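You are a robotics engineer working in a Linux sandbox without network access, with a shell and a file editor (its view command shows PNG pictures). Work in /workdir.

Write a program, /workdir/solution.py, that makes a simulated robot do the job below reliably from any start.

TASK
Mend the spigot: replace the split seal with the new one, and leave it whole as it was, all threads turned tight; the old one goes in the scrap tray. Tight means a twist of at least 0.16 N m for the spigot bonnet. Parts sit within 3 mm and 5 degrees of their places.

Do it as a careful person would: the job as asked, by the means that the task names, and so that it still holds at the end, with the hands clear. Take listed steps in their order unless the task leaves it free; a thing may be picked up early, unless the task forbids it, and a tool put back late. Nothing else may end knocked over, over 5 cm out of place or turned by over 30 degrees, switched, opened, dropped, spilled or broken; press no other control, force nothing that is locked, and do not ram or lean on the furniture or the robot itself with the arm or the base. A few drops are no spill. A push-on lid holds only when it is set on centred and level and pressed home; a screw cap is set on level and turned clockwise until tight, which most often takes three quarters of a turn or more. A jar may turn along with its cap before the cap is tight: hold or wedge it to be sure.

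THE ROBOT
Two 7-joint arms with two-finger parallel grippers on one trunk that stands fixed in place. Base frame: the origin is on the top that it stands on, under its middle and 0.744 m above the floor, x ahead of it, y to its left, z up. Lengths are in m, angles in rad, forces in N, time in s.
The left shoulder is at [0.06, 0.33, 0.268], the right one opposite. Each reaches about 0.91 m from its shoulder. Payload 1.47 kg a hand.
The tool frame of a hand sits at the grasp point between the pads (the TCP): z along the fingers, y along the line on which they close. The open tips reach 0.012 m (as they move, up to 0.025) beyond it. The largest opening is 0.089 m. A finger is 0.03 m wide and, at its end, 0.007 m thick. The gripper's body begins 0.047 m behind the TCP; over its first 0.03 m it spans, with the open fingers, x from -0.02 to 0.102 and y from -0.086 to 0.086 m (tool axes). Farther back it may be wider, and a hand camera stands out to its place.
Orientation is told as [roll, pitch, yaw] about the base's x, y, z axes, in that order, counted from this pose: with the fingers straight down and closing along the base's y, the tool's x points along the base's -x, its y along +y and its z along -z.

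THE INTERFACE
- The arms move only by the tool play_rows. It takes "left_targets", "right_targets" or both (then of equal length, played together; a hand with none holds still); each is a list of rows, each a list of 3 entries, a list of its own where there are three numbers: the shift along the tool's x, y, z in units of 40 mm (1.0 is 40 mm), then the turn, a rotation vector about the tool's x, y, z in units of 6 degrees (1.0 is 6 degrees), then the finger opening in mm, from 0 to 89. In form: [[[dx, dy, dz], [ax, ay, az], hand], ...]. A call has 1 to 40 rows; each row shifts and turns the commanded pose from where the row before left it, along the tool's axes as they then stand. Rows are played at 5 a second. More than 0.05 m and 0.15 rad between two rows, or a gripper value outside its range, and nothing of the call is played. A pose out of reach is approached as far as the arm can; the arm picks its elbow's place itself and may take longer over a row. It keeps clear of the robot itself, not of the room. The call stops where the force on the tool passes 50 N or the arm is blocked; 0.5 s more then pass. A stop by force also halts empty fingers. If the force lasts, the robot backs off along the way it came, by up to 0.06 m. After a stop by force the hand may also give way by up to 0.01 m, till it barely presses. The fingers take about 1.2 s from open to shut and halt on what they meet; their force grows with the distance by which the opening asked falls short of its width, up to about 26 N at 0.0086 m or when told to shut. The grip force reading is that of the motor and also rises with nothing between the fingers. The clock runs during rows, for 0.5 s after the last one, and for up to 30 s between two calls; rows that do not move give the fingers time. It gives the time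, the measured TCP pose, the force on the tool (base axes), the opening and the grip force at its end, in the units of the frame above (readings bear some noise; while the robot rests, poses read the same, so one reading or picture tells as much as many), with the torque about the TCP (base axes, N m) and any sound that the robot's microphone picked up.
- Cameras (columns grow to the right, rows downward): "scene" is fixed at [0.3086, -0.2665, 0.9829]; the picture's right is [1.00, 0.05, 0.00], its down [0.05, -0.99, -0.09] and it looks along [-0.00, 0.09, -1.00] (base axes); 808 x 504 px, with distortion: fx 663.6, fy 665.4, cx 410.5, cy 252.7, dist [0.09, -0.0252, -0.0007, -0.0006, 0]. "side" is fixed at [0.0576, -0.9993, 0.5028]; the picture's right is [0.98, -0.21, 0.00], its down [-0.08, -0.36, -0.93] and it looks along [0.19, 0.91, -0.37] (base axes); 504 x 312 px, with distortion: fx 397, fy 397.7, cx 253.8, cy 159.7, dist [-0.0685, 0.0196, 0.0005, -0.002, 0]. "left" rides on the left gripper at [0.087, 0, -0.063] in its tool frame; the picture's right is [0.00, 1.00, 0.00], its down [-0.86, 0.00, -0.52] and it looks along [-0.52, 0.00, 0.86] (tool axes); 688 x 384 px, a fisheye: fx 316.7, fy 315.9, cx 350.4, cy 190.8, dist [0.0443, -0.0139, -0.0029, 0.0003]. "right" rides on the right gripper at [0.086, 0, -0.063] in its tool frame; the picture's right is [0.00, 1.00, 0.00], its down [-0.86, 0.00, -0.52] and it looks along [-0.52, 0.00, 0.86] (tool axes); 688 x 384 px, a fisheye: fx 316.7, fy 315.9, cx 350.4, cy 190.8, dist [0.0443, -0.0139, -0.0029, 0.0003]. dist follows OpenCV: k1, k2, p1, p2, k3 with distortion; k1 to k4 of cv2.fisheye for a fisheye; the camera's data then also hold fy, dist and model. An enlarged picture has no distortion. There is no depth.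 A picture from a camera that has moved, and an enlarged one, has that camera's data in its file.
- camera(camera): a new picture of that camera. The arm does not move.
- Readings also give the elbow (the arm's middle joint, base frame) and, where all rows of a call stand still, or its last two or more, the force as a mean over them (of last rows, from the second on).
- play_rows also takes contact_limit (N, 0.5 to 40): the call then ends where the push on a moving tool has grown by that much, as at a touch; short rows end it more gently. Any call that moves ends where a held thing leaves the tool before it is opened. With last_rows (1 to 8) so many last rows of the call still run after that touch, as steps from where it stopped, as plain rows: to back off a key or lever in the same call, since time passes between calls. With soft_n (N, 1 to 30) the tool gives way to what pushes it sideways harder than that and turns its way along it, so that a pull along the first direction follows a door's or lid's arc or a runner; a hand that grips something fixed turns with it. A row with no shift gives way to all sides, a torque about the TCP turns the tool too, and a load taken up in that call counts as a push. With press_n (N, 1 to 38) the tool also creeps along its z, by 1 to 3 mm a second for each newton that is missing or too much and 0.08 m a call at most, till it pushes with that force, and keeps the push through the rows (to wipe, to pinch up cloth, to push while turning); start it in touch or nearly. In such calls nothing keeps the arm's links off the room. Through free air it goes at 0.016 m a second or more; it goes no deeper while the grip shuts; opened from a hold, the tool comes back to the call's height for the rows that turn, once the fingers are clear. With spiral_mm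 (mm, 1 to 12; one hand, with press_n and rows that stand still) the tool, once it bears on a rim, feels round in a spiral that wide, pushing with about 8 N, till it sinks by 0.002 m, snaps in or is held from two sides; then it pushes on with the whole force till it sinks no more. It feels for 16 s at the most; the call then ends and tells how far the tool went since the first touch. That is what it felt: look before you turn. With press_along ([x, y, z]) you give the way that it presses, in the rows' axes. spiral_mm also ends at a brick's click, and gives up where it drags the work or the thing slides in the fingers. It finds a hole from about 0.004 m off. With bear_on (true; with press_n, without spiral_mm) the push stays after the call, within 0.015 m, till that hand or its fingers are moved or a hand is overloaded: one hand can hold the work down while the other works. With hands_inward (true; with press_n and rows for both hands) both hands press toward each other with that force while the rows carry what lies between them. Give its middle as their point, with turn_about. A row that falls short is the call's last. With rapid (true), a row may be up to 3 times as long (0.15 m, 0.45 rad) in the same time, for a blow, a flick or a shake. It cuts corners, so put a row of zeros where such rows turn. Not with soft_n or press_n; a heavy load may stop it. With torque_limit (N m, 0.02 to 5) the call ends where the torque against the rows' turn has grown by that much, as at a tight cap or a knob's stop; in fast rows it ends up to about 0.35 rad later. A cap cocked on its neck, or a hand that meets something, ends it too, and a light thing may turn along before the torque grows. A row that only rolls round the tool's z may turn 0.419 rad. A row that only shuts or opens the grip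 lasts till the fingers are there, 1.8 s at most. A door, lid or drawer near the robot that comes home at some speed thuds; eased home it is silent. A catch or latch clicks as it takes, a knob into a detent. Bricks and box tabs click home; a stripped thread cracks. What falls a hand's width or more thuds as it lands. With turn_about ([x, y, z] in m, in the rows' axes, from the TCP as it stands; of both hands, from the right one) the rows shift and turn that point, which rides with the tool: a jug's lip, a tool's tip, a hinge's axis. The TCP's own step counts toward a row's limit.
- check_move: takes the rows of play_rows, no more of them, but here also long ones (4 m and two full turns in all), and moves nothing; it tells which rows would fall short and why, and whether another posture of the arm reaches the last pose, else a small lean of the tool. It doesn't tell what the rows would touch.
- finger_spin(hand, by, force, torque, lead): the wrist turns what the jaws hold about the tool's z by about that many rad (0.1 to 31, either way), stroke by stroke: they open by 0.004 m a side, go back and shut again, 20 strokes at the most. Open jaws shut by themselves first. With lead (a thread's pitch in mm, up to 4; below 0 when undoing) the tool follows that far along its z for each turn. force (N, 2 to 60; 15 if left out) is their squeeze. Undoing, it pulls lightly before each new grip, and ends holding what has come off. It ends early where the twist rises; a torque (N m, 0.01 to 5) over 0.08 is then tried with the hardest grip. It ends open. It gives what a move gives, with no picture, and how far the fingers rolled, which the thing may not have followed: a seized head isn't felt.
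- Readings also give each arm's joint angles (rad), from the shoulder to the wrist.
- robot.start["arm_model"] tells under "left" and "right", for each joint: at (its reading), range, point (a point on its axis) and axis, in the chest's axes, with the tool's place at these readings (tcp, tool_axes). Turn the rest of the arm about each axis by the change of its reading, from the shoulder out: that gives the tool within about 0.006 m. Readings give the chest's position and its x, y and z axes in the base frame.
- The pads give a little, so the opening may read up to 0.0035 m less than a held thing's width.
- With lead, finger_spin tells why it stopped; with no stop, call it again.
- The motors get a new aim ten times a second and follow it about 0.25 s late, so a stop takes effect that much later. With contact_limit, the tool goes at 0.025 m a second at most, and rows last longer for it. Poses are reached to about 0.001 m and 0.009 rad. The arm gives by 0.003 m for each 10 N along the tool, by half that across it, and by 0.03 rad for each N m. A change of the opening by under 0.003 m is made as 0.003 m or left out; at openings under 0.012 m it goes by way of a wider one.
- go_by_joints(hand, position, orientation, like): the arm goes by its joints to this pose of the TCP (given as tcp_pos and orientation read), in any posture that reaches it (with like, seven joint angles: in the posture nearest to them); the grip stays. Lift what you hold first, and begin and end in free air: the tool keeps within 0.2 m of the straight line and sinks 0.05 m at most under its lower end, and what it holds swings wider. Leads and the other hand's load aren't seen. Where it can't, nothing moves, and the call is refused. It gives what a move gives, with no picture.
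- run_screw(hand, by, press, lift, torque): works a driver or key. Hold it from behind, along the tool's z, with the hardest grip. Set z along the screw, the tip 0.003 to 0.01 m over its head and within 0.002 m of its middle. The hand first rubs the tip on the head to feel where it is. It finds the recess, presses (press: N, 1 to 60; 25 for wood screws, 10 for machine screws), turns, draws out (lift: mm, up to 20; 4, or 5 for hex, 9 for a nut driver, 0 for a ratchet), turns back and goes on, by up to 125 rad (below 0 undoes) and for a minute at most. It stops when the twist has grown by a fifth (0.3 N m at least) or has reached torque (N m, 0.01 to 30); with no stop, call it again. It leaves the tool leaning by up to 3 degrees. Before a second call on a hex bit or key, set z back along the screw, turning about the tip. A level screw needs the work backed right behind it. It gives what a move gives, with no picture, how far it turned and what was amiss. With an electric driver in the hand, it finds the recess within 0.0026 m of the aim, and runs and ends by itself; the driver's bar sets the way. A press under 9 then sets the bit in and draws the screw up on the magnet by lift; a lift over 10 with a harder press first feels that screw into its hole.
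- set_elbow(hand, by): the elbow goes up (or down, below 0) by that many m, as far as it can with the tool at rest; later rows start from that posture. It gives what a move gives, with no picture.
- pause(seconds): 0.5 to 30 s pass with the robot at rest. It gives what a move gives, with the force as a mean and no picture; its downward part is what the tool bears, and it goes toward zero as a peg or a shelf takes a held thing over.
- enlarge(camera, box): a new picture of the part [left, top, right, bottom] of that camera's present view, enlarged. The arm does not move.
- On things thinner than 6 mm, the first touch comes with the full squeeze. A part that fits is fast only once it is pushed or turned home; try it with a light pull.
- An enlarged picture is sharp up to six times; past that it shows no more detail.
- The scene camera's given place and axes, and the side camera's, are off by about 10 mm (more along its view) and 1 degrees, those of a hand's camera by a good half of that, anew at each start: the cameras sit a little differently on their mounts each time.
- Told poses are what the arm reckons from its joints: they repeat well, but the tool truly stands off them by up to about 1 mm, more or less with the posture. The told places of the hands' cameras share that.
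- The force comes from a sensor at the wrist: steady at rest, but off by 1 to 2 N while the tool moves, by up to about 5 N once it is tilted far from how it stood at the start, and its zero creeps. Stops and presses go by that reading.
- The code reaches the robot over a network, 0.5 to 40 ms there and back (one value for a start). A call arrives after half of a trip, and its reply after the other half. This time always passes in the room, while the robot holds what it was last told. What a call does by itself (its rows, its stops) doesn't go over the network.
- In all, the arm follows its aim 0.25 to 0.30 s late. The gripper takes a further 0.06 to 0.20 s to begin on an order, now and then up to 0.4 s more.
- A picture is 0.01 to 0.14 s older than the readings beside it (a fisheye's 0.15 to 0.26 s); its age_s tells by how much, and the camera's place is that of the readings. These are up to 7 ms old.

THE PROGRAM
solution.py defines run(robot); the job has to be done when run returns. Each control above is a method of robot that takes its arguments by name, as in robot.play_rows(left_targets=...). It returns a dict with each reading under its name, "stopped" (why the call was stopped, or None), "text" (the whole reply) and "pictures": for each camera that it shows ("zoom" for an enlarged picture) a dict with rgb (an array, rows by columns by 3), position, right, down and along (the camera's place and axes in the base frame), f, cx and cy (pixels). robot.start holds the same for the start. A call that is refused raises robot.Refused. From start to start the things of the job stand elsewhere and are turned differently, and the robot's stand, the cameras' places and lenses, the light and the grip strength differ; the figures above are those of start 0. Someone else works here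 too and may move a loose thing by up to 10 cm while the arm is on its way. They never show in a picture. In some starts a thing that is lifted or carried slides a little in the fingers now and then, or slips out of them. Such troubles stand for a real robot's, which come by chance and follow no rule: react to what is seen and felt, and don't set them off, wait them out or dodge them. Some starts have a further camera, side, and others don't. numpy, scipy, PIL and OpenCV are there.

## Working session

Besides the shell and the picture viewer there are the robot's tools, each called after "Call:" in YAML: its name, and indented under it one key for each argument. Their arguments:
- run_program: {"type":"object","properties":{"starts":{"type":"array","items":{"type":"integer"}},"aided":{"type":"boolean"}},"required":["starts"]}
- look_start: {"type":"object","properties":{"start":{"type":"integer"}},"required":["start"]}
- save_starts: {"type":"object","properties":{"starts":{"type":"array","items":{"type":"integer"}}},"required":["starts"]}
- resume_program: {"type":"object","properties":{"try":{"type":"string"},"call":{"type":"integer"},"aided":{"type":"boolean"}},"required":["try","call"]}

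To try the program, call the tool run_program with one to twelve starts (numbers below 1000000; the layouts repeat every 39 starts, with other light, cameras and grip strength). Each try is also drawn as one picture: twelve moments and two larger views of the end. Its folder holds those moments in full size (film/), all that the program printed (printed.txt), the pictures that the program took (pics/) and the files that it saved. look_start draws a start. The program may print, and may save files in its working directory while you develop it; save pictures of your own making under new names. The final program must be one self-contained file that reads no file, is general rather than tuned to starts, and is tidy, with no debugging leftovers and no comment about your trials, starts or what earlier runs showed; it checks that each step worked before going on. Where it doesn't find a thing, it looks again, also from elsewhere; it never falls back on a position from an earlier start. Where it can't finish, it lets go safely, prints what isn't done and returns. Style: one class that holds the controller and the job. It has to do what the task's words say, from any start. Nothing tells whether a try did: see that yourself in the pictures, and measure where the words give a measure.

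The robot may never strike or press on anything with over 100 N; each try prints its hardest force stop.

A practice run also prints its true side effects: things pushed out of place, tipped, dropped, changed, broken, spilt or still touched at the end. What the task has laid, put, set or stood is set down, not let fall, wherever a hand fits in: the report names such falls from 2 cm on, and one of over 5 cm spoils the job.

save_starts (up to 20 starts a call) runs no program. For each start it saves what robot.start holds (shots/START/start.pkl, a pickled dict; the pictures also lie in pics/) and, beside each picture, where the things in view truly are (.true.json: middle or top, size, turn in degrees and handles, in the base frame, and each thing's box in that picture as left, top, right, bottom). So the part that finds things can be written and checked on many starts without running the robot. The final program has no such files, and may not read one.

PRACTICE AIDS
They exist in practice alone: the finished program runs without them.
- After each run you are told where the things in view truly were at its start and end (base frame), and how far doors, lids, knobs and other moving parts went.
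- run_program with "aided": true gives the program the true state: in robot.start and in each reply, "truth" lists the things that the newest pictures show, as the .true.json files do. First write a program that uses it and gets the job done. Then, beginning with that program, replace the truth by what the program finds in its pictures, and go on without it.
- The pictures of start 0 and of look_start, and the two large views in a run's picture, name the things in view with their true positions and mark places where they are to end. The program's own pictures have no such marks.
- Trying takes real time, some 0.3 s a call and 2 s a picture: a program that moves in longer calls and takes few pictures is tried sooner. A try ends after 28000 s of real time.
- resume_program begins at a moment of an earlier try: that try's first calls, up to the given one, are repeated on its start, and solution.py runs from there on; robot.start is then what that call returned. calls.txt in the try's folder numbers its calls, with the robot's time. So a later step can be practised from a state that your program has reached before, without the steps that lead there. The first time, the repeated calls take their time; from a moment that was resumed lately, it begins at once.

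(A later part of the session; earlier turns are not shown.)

```bash
cd /workdir && ls runs | tail -8 && wc -l dev/p1.py dev/p2.py dev/dbg.py && cat dev/mk.sh && cat dev/p2.py
```

```text
039_start55
039_start56
039_start71
039_start76
045_start189
045_start233
045_start47
045_start71
  382 dev/p1.py
 1062 dev/p2.py
   91 dev/dbg.py
 1535 total
#!/bin/sh
cd /workdir; if [ "$1" = final ]; then cat dev/p1.py dev/p2.py > solution.py; else cat dev/p1.py dev/p2.py dev/dbg.py $1 > solution.py; fi; python -c "import ast;ast.parse(open('solution.py').read())" && python -m pyflakes solution.py 2>/dev/null; wc -l solution.py

# ---------------------------------------------------------------- controller and job

class SpigotMender:
    """Drives one arm at a time. A step that goes wrong raises RuntimeError and is tried afresh.

    A stance is a tool pose as (x, y, z, swivel, lean about x, lean about y); the swivel is the
    hand's turn about the vertical, counted from the middle of the wrist's range.
    """

    def __init__(self, robot):
        self.robot = robot
        self.readings = dict(robot.start)
        self.shoulders = {hand: np.add(arm["point"][1], robot.start["chest position"])
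                          for hand, arm in robot.start["arm_model"].items() if hand in ("left", "right")}
        self.mounts, self.lens = {}, None
        self.hand, self.flipped, self.aim, self.opening = None, False, None, None
        self.zero_force, self.table = np.zeros(3), 0.0
        self.poses = {}
        self.held, self.in_hand = None, None
        self.cells, self.bare, self.room = None, None, None
        self.lever_heading, self.widest_range = None, (0, 0)
        self.last_goal, self.shunned, self.troubles = np.zeros(6), [], 0
        self.overviews = self.first_views()

    # ------------------------------------------------------------ talking to the robot

    def call(self, control, **arguments):
        try:
            reply = getattr(self.robot, control)(**arguments)
        except self.robot.Refused as refusal:
            raise RuntimeError(f"{control} was refused: {refusal}") from None
        self.readings.update(reply)
        return reply

    def read(self, reading):
        return np.array(self.readings[f"{self.hand}_{reading}"])

    def tool(self):
        turn = Rotation.from_euler("xyz", self.read("orientation")).as_rotvec()
        return frame(self.read("tcp_pos"), turn) @ np.diag([-1, 1, -1, 1])

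    def rows(self, poses):
        steps = inv([self.aim, *poses[:-1]]) @ poses
        turns = Rotation.from_matrix(steps[:, :3, :3]).as_rotvec(degrees=True)
        return {f"{self.hand}_targets": [[(step[:3, 3] / 0.04).tolist(), (turn / 6).tolist(), 1000 * self.opening]
                                         for step, turn in zip(steps, turns)]}

    def play(self, poses, **limit):
        """Moves through the poses and comes to rest. Returns whether the given limit ended it."""
        for first in range(0, len(poses), 38):
            part = list(poses[first:first + 38])
            reply = self.call("play_rows", **self.rows(part + 2 * part[-1:]), **limit)
            stopped = reply["stopped"] or ("out of reach" if "out of reach" in reply["text"] else "")
            self.aim = moved(self.tool(), -GIVE * self.read("ft_force")) if stopped else part[-1]
            if self.held and ("left the tool" in stopped or self.read("finger_gap") < 0.6 * PARTS[self.held].width):
                name, self.held = self.held, None
                self.poses[name] = frame([*self.aim[:2, 3], self.table])
                raise RuntimeError(f"the {name} slipped out of the fingers")
            if stopped:
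                if limit and "asked" in stopped:
                    return True
                raise RuntimeError(stopped)
        return False

    def correct_aim(self):
        """In free air, notes the force's zero and draws the reckoned aim toward the measured pose."""
        self.zero_force = self.read("ft_force")
        offset = inv(self.aim) @ self.tool()
        shift = offset[:3, 3] - 0.7 * np.clip(offset[:3, 3], -0.0006, 0.0006)
        self.aim = self.aim @ frame(shift, 0.4 * Rotation.from_matrix(offset[:3, :3]).as_rotvec())

    def push(self, height, most):
        """Pushes or pulls straight toward a height, till the tool is there or the force is reached.

        The loaded arm also bends sideways, which would jam a fit, so the aim gives way to side loads.
        """
        way = np.sign(height - self.tool()[2, 3])
        for _ in range(45):
            force, left = self.read("ft_force") - self.zero_force, way * (height - self.tool()[2, 3])
            spare = most + way * force[2]
            if left < 0.0005 or spare < 0:
                return
            step = min(0.001 + 0.004 * ramp(norm(force[:2]), 7, 3), left + 0.001, (spare + 3) * 2 * GIVE)
            self.line(moved(self.aim, 1.4 * GIVE * force * [1, 1, 0] + way * step * UP), 0.003)

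    def line(self, goal, step=0.02, **options):
        """Moves straight to a nearby pose, by this many metres a row."""
        shift = goal[:3, 3] - self.aim[:3, 3]
        turn = Rotation.from_matrix(goal[:3, :3] @ self.aim[:3, :3].T).as_rotvec()
        count = int(max(norm(shift) / step, norm(turn) / 0.12)) + 1
        return self.play([moved(self.aim, shift * i / count, turn * i / count)
                          for i in range(1, count + 1)], **options)

    def set_fingers(self, opening):
        if opening != self.opening:
            self.opening = opening
            self.play([self.aim])

    def reachable_rows(self, poses):
        """How many of the poses the arm can go through, one after the other, from where it is."""
        short = re.search(r"fall short: rows? (\d+)", self.call("check_move", **self.rows(poses))["text"])
        return int(short.group(1)) - 1 if short else len(poses)

    # ------------------------------------------------------------ choosing poses and ways

    def poses_of(self, stances):
        stances = np.atleast_2d(stances)
        headings = bearing(stances[:, :3] - self.shoulders[self.hand]) + stances[:, 3] + np.pi * self.flipped
        leans = Rotation.from_rotvec(np.c_[stances[:, 4:], np.zeros(len(stances))])
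        poses = np.tile(np.eye(4), (len(stances), 1, 1))
        poses[:, :3, :3] = (leans * Rotation.from_rotvec(np.outer(headings, UP))).as_matrix() * [1, -1, -1]
        poses[:, :3, 3] = stances[:, :3]
        return poses

    def stances_of(self, poses):
        poses = np.reshape(poses, (-1, 4, 4))
        leans = unit(np.cross(-UP, poses[:, :3, 2])) * slants(poses)[:, None]
        headings = bearing(Rotation.from_rotvec(-leans).apply(poses[:, :3, 0]))
        swivels = headings - bearing(poses[:, :3, 3] - self.shoulders[self.hand]) - np.pi * self.flipped
        return np.c_[poses[:, :3, 3], wrap(swivels), leans[:, :2]]

    def swivel(self):
        return self.stances_of(self.aim)[0, 3]

    def hand_balls(self):
        """The hand, its camera and what it holds as balls (x, y, z, radius) in the tool frame."""
        gap = self.read("finger_gap") if self.held else self.opening
        half, tip = gap / 2, tip_reach(gap)
        side = [(0.009, half + 0.004, tip - 0.006, 0.007), (-0.009, half + 0.004, tip - 0.006, 0.007),
                (0, half + 0.006, tip - 0.028, 0.017), (0, half + 0.014, -0.028, 0.017),
                (0, 0.045 + half / 2, -0.06, 0.02), (0, 0.02, -0.1, 0.034)]
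        balls = side + [(x, -y, z, r) for x, y, z, r in side]
        balls += [(0.085, 0, -0.067, 0.02), (0.058, 0, -0.095, 0.016),
                  (0, 0, -0.135, 0.04), (0, 0, -0.19, 0.04), (0, 0, -0.25, 0.042)]
        if self.held:
            part = PARTS[self.held]
            balls.append((*carry(self.in_hand, 0.011 * UP), part.radius + 0.003))
        return np.array(balls)

    def posts(self, ignore=()):
        """The robot's stand and the known things as upright cylinders (x, y, radius, height)."""
        posts = [(*shoulder[:2], 0.078, 0.4) for shoulder in self.shoulders.values()]
        posts += [(0, 0, 0.055, 0.16), (-0.03, 0, 0.035, 1.0)]
        for name, pose in self.poses.items():
            if name in ignore or name == self.held:
                continue
            if name == "spigot":
                spots = [(0, 0, 0.015), (0.03, 0, 0.012), (0.06, 0, 0.017), (0.058, 0.02, 0.01), (0.058, -0.02, 0.01)]
                posts += [(*carry(pose, (x, y, 0))[:2], r, RIM) for x, y, r in spots["neck" in ignore:]]
            elif name == "tray":
                wall = circle(24) / abs(circle(24)).max(1, keepdims=True) * [0.041, 0.051, 0]
                posts += [(*p[:2], 0.005, 0.021) for p in carry(pose, wall)]
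            else:
                part = PARTS[name]
                ends = carry(pose, np.outer([0.011, part.height - 0.008], UP))
                posts += [(*p[:2], part.radius, max(p[2] - self.table + 0.008, 2 * part.radius)) for p in ends]
        return np.array(posts)

    def wrists(self, poses):
        """Where the wrist's middle joint is at these tool poses, counted from the shoulder."""
        along = poses[:, :3, 2]
        heels = poses[:, :3, 3] - 0.247 * along - self.shoulders[self.hand]
        outward = unit(heels - along * (heels * along).sum(1, keepdims=True))
        return heels + (0.076 if self.flipped else -0.076) * outward

    def clearance(self, poses, ignore=()):
        """Least distance of hand and wrist from the posts, and from what may stand on unseen table.

        Unseen things are taken to be as steep as a leaning board; a leaning hand keeps farther from them.
        """
        balls, posts = np.vstack([self.hand_balls(), (0, 0, -0.247, 0.055)]), self.posts(ignore)
        points = np.einsum("nij,mj->nmi", poses[:, :3, :3], balls[:, :3]) + poses[:, None, :3, 3]
        points[:, -1] = self.shoulders[self.hand] + self.wrists(poses)
        heights = points[..., 2] - self.table
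        beside = norm(points[..., None, :2] - posts[:, :2], axis=-1) - posts[:, 2]
        beside -= 0.014 * (heights[..., None] > 0.22)  # the shoulders are thicker than their pedestals
        above = heights[..., None] - posts[:, 3]
        gaps = np.where((beside > 0) & (above > 0), np.hypot(beside, above), np.maximum(beside, above)).min(-1)
        gaps = np.minimum(gaps, np.where(balls[:, 2] < -0.02, heights, 1.0))
        room = self.look_up(self.room, points) - 0.08 * np.outer(norm(poses[:, :2, 2], axis=1), balls[:, 2] < -0.15)
        gaps = np.minimum(gaps, np.maximum((2 * room + heights) / 5 ** 0.5, heights - 0.27))
        return (gaps - balls[:, 3]).min(1)

    def strain(self, poses, ignore=()):
        """How awkward each pose is: about 1 where the hand would touch or the arm fall short."""
        poses = np.reshape(poses, (-1, 4, 4))
        wrists, swivel = self.wrists(poses), abs(self.stances_of(poses)[:, 3])
        stretch = norm(wrists, axis=1)
        cramp = stretch - 0.5 if self.flipped else 0.185 - norm(wrists[:, :2], axis=1)
        excesses = [1 - self.clearance(poses, ignore) / 0.025, (stretch - 0.605) / 0.04, cramp / 0.03,
                    (swivel - (1.9 if self.flipped else 2.4)) / 0.45]
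        return (np.maximum(excesses, 0) ** 2).sum(0)

    def effort(self, poses, ignore=()):
        """The strain, steeper as it nears a touch, and more for poses like those that led to trouble."""
        strains, stances = self.strain(poses, ignore), self.stances_of(poses)
        return strains + strains ** 3 + 0.5 * sum(likeness(stances, other) for other in self.shunned)

    def ways(self, start, goal):
        """Lists of stances to pass on the way, the plainest first."""
        yield []
        lowest = self.table + TRAVEL
        detours = [0 * UP, *0.05 * circle(8), *0.11 * circle(8), *0.2 * circle(8)]
        for level in (lowest, max(lowest, start[2], goal[2]), lowest + 0.14):
            a, b = (np.r_[stance[:2], max(stance[2], level), stance[3:]] for stance in (start, goal))
            yield [a, b]
            for detour in detours:
                hub = (a[:3] + b[:3]) / 2 + detour
                yield [a, np.r_[hub, a[3:]], np.r_[hub, b[3:]], b]

    def travel(self, goal, then=()):
        """Goes through free air to the goal, if the poses in then can follow. Returns whether it did."""
        start, end = self.stances_of([self.aim, goal])
        bearable = max(0.4, self.strain([self.aim, goal]).max() + 0.05)
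        paths = []
        for way in self.ways(start, end):
            legs = [np.linspace(a, b, int(max(norm(b[:3] - a[:3]) / 0.035, self.angle(a, b) / 0.125)) + 2)[1:]
                    for a, b in zip([start, *way], [*way, end])]
            path = self.poses_of(np.vstack(legs))
            excess = max(0.0, self.strain(path).max() - bearable)
            paths.append((excess + len(path) / 300, path))
            if excess == 0 and len(paths) <= 2:
                break
        for _, path in sorted(paths, key=lambda pair: pair[0])[:3]:
            trial = [*path[::-(1 + len(path) // 36)][::-1], *then]
            if self.reachable_rows(trial) == len(trial):
                if self.play(path, **({"contact_limit": 9} if self.clearance(path).min() < 0 else {})):
                    raise RuntimeError("the hand touched something on its way")
                if self.read("elbow")[2] < 0.35:
                    self.call("set_elbow", hand=self.hand, by=0.2)
                self.correct_aim()
                return True
        return False

    def angle(self, a, b):
        """Upper bound on how fast the tool turns between two stances, as an angle for the whole leg."""
        headings = np.unwrap(bearing(np.linspace(a[:3], b[:3], 21) - self.shoulders[self.hand]))
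        return abs(20 * np.diff(headings) + b[3] - a[3]).max() + norm(b[4:] - a[4:])

    def approach(self, goals, costs=0.0, lift=0.0, ignore=()):
        """Goes to lift above the easiest of the goal poses that the arm can reach; returns that goal."""
        goals = np.array(goals)
        above, stances = frame(lift * UP) @ goals, self.stances_of(goals)
        costs = costs + np.maximum(self.effort(goals, ignore), self.effort(above, ignore))
        costs += 0.02 * abs(stances[:, 3] - self.swivel())
        leeway = 0.015 + 0.002 * self.troubles  # so near to things, the hand feels its way
        for _ in range(min(10, len(goals))):
            best = costs.argmin()
            self.last_goal = stances[best]
            if self.clearance(goals[[best]], ignore)[0] > -leeway and self.travel(above[best], [goals[best]]):
                return goals[best]
            self.shunned.append(stances[best])
            costs += likeness(stances, stances[best])
            costs[best] = np.inf
        raise RuntimeError("the arm finds no free way to the place")

    def rise(self, height=TRAVEL):
        """Lifts the tool straight up to this height above the table, or as far as the arm goes."""
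        lift = self.table + height - self.aim[2, 3]
        if lift > 0.002:
            path = [moved(self.aim, z * UP) for z in np.linspace(0, lift, int(lift / 0.015) + 2)[1:]]
            self.play(path[:self.reachable_rows(path)])
            self.correct_aim()
< truncated lines 280-769 >
...oved(found, -np.r_[found[:2, 3], self.floor(found[:3, 3])]))[::2]:
                pose = goal @ self.in_hand
                grips = self.grips(name, pose, (-60, -50, -40, 40, 50, 60))
                yield goal, 0.7 + (self.effort(grips) + askew(grips, pose)).min()

    def put_on_table(self):
        """Puts the held part on a spot that the hand camera shows to be bare."""
        for _ in range(6):
            options = [(goal, cost + 0.06 * rank) for rank, point in enumerate(self.free_spots())
                       for goal, cost in self.ways_to_put(point)]
            if not options:
                break
            goal = self.approach(*map(np.array, zip(*options)), 0.09)
            point = np.r_[carry(goal @ self.in_hand, 0.02 * UP)[:2], self.table]
            if self.shows_bare(point):
                return self.set_down(goal)
            self.bare &= norm(self.cells - point, axis=-1) > 0.03
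        raise RuntimeError(f"there is no free place for the {self.held}")

    def put_in_tray(self):
        for _ in range(4):
            self.locate("tray")
            tray = self.poses["tray"]
            goals = self.poses_over(carry(tray, 0.004 * UP))
            for goal in goals:
                outline = carry(goal @ self.in_hand, SHAPES[self.held].points[::5]) - goal[:3, 3]
                goal[:3, 3] -= [*outline[:, :2].mean(0), outline[:, 2].min()]
            tipping = norm((goals @ self.in_hand - self.poses[self.held])[:, 2, :3], axis=1)
            goal = self.approach(goals, 0.5 * slants(goals) + 1.5 * tipping, 0.06)
            if self.confirm("tray", tray) and norm((self.poses["tray"] - tray)[:3, 3]) < 0.01:
                return self.set_down(goal)
        raise RuntimeError("the tray is no longer where it was")

    # ------------------------------------------------------------ working at the spigot

    def foot_height(self):
        return (self.tool() @ self.in_hand)[2, 3] - self.table

    def twist(self):
        """The torque on the tool about the spigot's axis."""
        arm = self.read("tcp_pos") - self.poses["spigot"][:3, 3]
        return (self.read("torque") + np.cross(arm, self.read("ft_force")))[2]

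    def orbit(self, turns, lead=0.0):
        """The aim turned about the spigot's axis by each of these angles, rising by lead for each rad."""
        axis = frame(self.poses["spigot"][:3, 3])
        return np.array([axis @ frame(lead * turn * UP, turn * UP) @ inv(axis) @ self.aim for turn in turns])

    def swivel_range(self):
        """The swivels between which the open hand can turn where it is."""
        swivel, ends = self.swivel(), []
        opening, self.opening = self.opening, 0.058
        for way in (-1, 1):
            turns = way * np.arange(0, max(0.1, 2.7 - way * swivel), 0.15)
            poses = self.orbit(turns)
            strains = self.strain(poses, [*PARTS, "spigot"])
            count = min(self.reachable_rows(poses), np.cumprod(strains < strains[0] + 0.8).sum())
            ends.append(swivel + turns[max(0, count - 2)])
        self.opening, self.widest_range = opening, max(self.widest_range, ends, key=np.ptp)
        return ends

    def spin(self, angle, step=0.35, **limit):
        """Turns the hand about the spigot's axis, anticlockwise; a held bonnet follows its thread."""
        step = min(step, 0.13) if slants(self.aim) > 0.03 else step
        turns = np.linspace(0, angle, int(abs(angle) / step) + 2)[1:]
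        return self.play(self.orbit(turns, PITCH / TURN if self.held else 0.0), **limit)

    def regrip_bonnet(self, swivel):
        """Lets go of the bonnet, turns back to this swivel and takes hold again."""
        if self.held:
            self.release()
        self.spin(swivel - self.swivel())
        self.correct_aim()
        foot = self.poses["spigot"][:3, 3] + max(self.poses["bonnet"][2, 3] - self.table, BONNET.home) * UP
        goals = self.grips("bonnet", frame(foot, bearing(self.aim[:3, 0]) * UP), LEANS)
        self.line(min(goals, key=lambda goal: norm(goal - self.aim)))
        self.close_on("bonnet")

    def feel_axis(self):
        """Corrects the spigot's place by where a grip on one of its parts has drawn the hand."""
        tool, spigot = self.tool(), self.poses["spigot"]
        across = tool[:3, 1] * [1, 1, 0]
        self.poses["spigot"] = moved(spigot, 0.6 * across * np.clip(across @ (tool - spigot)[:3, 3], -0.003, 0.003))

    def reach_for(self, name):
        """Puts the open fingers around a part that is on the spigot, where the hand has most room to turn."""
        part, ignore = PARTS[name], [*PARTS, "neck"]
        self.poses[name] = frame([*self.poses["spigot"][:2, 3], self.poses[name][2, 3]],
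                                 bearing(self.poses[name][:3, 0]) * UP)
        self.set_fingers(part.width + 0.016)
        goals = self.grips(name, self.poses[name], LEANS)
        swivels = self.stances_of(goals)[:, 3]
        costs = np.minimum(self.strain(goals, ignore), 1) + 0.15 * (np.clip(swivels, *self.widest_range) != swivels)
        costs = gaussian_filter(costs.reshape(-1, len(LEANS)), (5, 0), mode="wrap").ravel() + 1.2 * slants(goals)
        self.lower(self.approach(goals, costs, part.height - part.tips + 0.015, ignore))

    def reach_for_turning(self):
        self.reach_for("bonnet")
        low, high = self.swivel_range()
        if high - low < 0.25:
            raise RuntimeError("the hand has no room to turn")
        return low, high

    def press_stem(self, force):
        """Presses shut fingers on the seal in the neck. Returns how far above its seat it then is."""
        self.set_fingers(0.0)
        goals = self.poses_over(self.poses["spigot"][:3, 3] + (SEAL.home + SEAL.height) * UP, tip_reach(0.0))
        goals[:, 2, 3] += 0.005 * np.tan(slants(goals))  # leaning tips meet the edge of the stem's top
        goal = self.approach(goals, 3 * slants(goals), 0.035, [*PARTS, "neck"])
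        if not self.line(moved(goal, -0.008 * UP), 0.002, contact_limit=3):
            raise RuntimeError("there is no seal in the neck")
        if force:
            self.push(goal[2, 3] - 0.004, force)
            self.line(self.tool())
        height = self.tool()[2, 3] - goal[2, 3]
        self.rise(0.16)
        return height

    def feel_height(self):
        """Corrects all heights, and with them the hand camera's, by a touch on the seated split seal."""
        error = np.clip(self.press_stem(0), -0.004, 0.004)
        self.poses = {name: moved(pose, error * UP) for name, pose in self.poses.items()}
        self.poses["split seal"] = moved(self.poses["spigot"], SEAL.home * UP)
        self.table = self.cells[..., 2] = self.table + error
        self.mounts[self.hand] = self.mounts[self.hand] @ frame(-error * self.lens.on_tool[2, :3])

    def pull_seal(self, name):
        self.poses[name] = moved(self.poses["spigot"], (SEAL.home + self.press_stem(0)) * UP)
        self.reach_for(name)
        self.close_on(name)
        self.feel_axis()
        self.push(self.aim[2, 3] + RIM - self.foot_height(), PRESS)
        if self.foot_height() < RIM - 0.003:
            raise RuntimeError(f"the {name} does not come out")
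        self.rise()

    def enter(self, goal):
        """Sets the held part into or over the neck, feeling for the way in, and leaves it lightly pressed."""
        goal = moved(goal, self.check_hold() * UP)
        above = (RIM + 0.009 + self.table - (goal @ self.in_hand)[2, 3]) * UP
        for offset in [0 * UP, *0.0013 * circle(6)]:
            self.lower(moved(goal, offset + above))
            self.line(moved(goal, offset - 0.006 * UP), 0.001, contact_limit=5)
            self.push(goal[2, 3] - 0.006, 8)
            self.line(self.tool())
            if self.foot_height() < RIM - 0.002:
                return self.push(goal[2, 3] - 0.006, 3)
            self.line(moved(goal, offset + above))
        raise RuntimeError(f"the {self.held} does not pass the spigot's rim")

    def unscrew(self):
        low, high = self.reach_for_turning()
        for _ in range(int(5 * TURN / (high - low)) + 1):
            self.regrip_bonnet(low)
            self.feel_axis()
            self.spin(high - low)
            if not self.line(moved(self.aim, 0.008 * UP), 0.001, contact_limit=7):
                self.spin(max(low - high, -1.6) / 2)  # to where the arm has room to rise
                return self.rise()
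            self.feel_axis()
        raise RuntimeError("the bonnet does not come off its thread")

    def tighten(self):
        """Turns the held bonnet clockwise: briskly while it is loose, then in small steps till it is tight."""
        low, high = self.swivel_range()
        first = min(0.8, self.swivel() - low)
        self.spin(-first)
        self.release()
        if high - low < 1.2:
            self.rise()
            low, high = self.reach_for_turning()
        zero, left, snug, twists = self.twist(), THREAD - first, False, []
        while left > -2 * TURN and len(twists) < 40:
            if not self.held or self.swivel() < low + 0.03:
                self.regrip_bonnet(min(high, low + 1.0) if snug else high)
            before = self.swivel()
            if snug:
                self.spin(-0.03)
            else:
                angle, step = (left - 1.0, 0.35) if left > 1.05 else (1.8, 0.05)
                snug = self.spin(-min(angle, before - low), step, torque_limit=0.2)
                self.feel_axis()
            left -= before - self.swivel()
            twist = self.twist() - zero
            snug = snug or twist > 0.1
            twists += [twist] if snug else []
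            if twist > FIRM or twist > TIGHT and (left < 0.015 or np.sum(np.array(twists) > TIGHT) > 10):
                self.release()
                self.spin((low + high) / 2 - self.swivel())
                return self.rise(0.2)
        raise RuntimeError("the bonnet does not get tight")

    # ------------------------------------------------------------ the job

    def survey(self):
        if self.lever_heading is None:
            self.find_spigot()
            self.choose_arm("new seal", "tray", "spigot", "spigot", "spigot")
        self.measure_spigot()
        self.get_ready("new seal", "tray", "spigot", "spigot", "spigot")

    def take_off_bonnet(self):
        self.locate("bonnet")
        if self.on_spigot("bonnet"):
            self.unscrew()
            self.put_on_table()

    def scrap_split_seal(self):
        name = "split seal"
        if name not in self.poses:
            self.feel_height()
        self.locate("tray")
        if self.on_spigot(name) or not self.shows_in_tray():
            self.get_ready(name, "tray")
            if self.on_spigot(name):
                self.pull_seal(name)
            else:
                self.pick_up(name)
            self.put_in_tray()
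            self.locate("tray")
            if not self.shows_in_tray():
                raise RuntimeError("the split seal is not in the tray")

    def seat_new_seal(self):
        name = "new seal"
        self.get_ready(name, "spigot", "spigot")
        if not self.on_spigot(name):
            self.fetch(name, [moved(self.poses["spigot"], RIM * UP, angle * UP) for angle in angles(8)])
            seat = self.poses["spigot"][:3, 3] + SEAL.home * UP
            self.enter(self.approach(self.holds_at(seat), 0.0, 0.06, ["neck"]))
            self.push(self.holds_at(seat)[0, 2, 3] + 0.002, PRESS)
            if self.foot_height() > RIM - 0.015:
                raise RuntimeError("the new seal does not go into the neck")
            self.release()
            self.rise(0.16)
        if all(self.press_stem(force) > 0.002 for force in (20, PRESS)):
            self.pull_seal(name)
            raise RuntimeError("the new seal does not go home")

    def screw_on_bonnet(self):
        name = "bonnet"
        self.get_ready(name, "spigot", "spigot")
        if self.on_spigot(name):  # left there loose or askew
            self.take_off_bonnet()
            self.locate(name)
        turn = (self.lever_heading + THREAD) * UP  # set on like this, the lever ends as it was
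        self.fetch(name, [frame(self.poses["spigot"][:3, 3] + RIM * UP, turn - 0.3 * UP)])
        start = frame(self.poses["spigot"][:3, 3] + THREAD_START * UP, turn)
        self.enter(self.approach([start @ inv(self.in_hand)], 0.0, 0.05, [*PARTS, "neck"]))
        self.tighten()
        self.check_bonnet()

    def check_bonnet(self):
        home = frame(self.poses["spigot"][:3, 3] + BONNET.home * UP, self.lever_heading * UP)
        view = self.look(carry(home, 0.02 * UP), 0.15)
        seen, fit = max((self.measure("bonnet", view, home @ turn, [0.001, 0.001, 0.004, 0, 0, 0.2])
                         for turn in self.rests("bonnet")), key=lambda pair: pair[1])
        error = inv(home) @ seen
        if fit < 0.5 or error[2, 3] > 0.003 or abs(bearing(error[:3, 0])) > np.radians(4):
            raise RuntimeError("the bonnet does not sit as it did before")

    def let_go(self):
        """Leaves the hand empty and above the work. A part that is fast on the spigot stays there."""
        if self.held:
            self.line(self.tool())
            if self.foot_height() > RIM or not self.line(moved(self.aim, 0.02 * UP), 0.002, contact_limit=4):
                self.rise()
                self.put_on_table()
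        if self.opening == 0:
            self.release()
        if self.hand:
            self.rise()

    def withdraw(self):
        """Takes the hand clear of the work. A part that found no better place is set down where it is."""
        if self.held:
            self.line(moved(self.aim, -self.foot_height() * UP), 0.003, contact_limit=3)
            self.release()
        if self.hand:
            self.rise(0.3)

    def attempt(self, tries, *actions):
        """Runs the actions, afresh after any trouble. Returns whether they went through."""
        for self.troubles in range(tries):
            try:
                for action in actions:
                    action()
                return True
            except RuntimeError as trouble:
                print(f"Trouble: {trouble}")
                self.shunned.append(self.last_goal)
        return False

    def run(self):
        steps = [("find the spigot and the new seal", self.survey),
                 ("take the bonnet off", self.take_off_bonnet),
                 ("put the split seal in the scrap tray", self.scrap_split_seal),
                 ("seat the new seal", self.seat_new_seal),
                 ("screw the bonnet on tight", self.screw_on_bonnet),
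                 ("see that the split seal is still in the tray", self.scrap_split_seal)]
        while steps and self.attempt(6, self.let_go, steps[0][1]):
            steps.pop(0)
        self.attempt(2, self.let_go)
        self.attempt(2, self.withdraw)
        print("Not done: " + "; ".join(what for what, _ in steps) if steps else "The spigot is mended.")


def run(robot):
    SpigotMender(robot).run()
```

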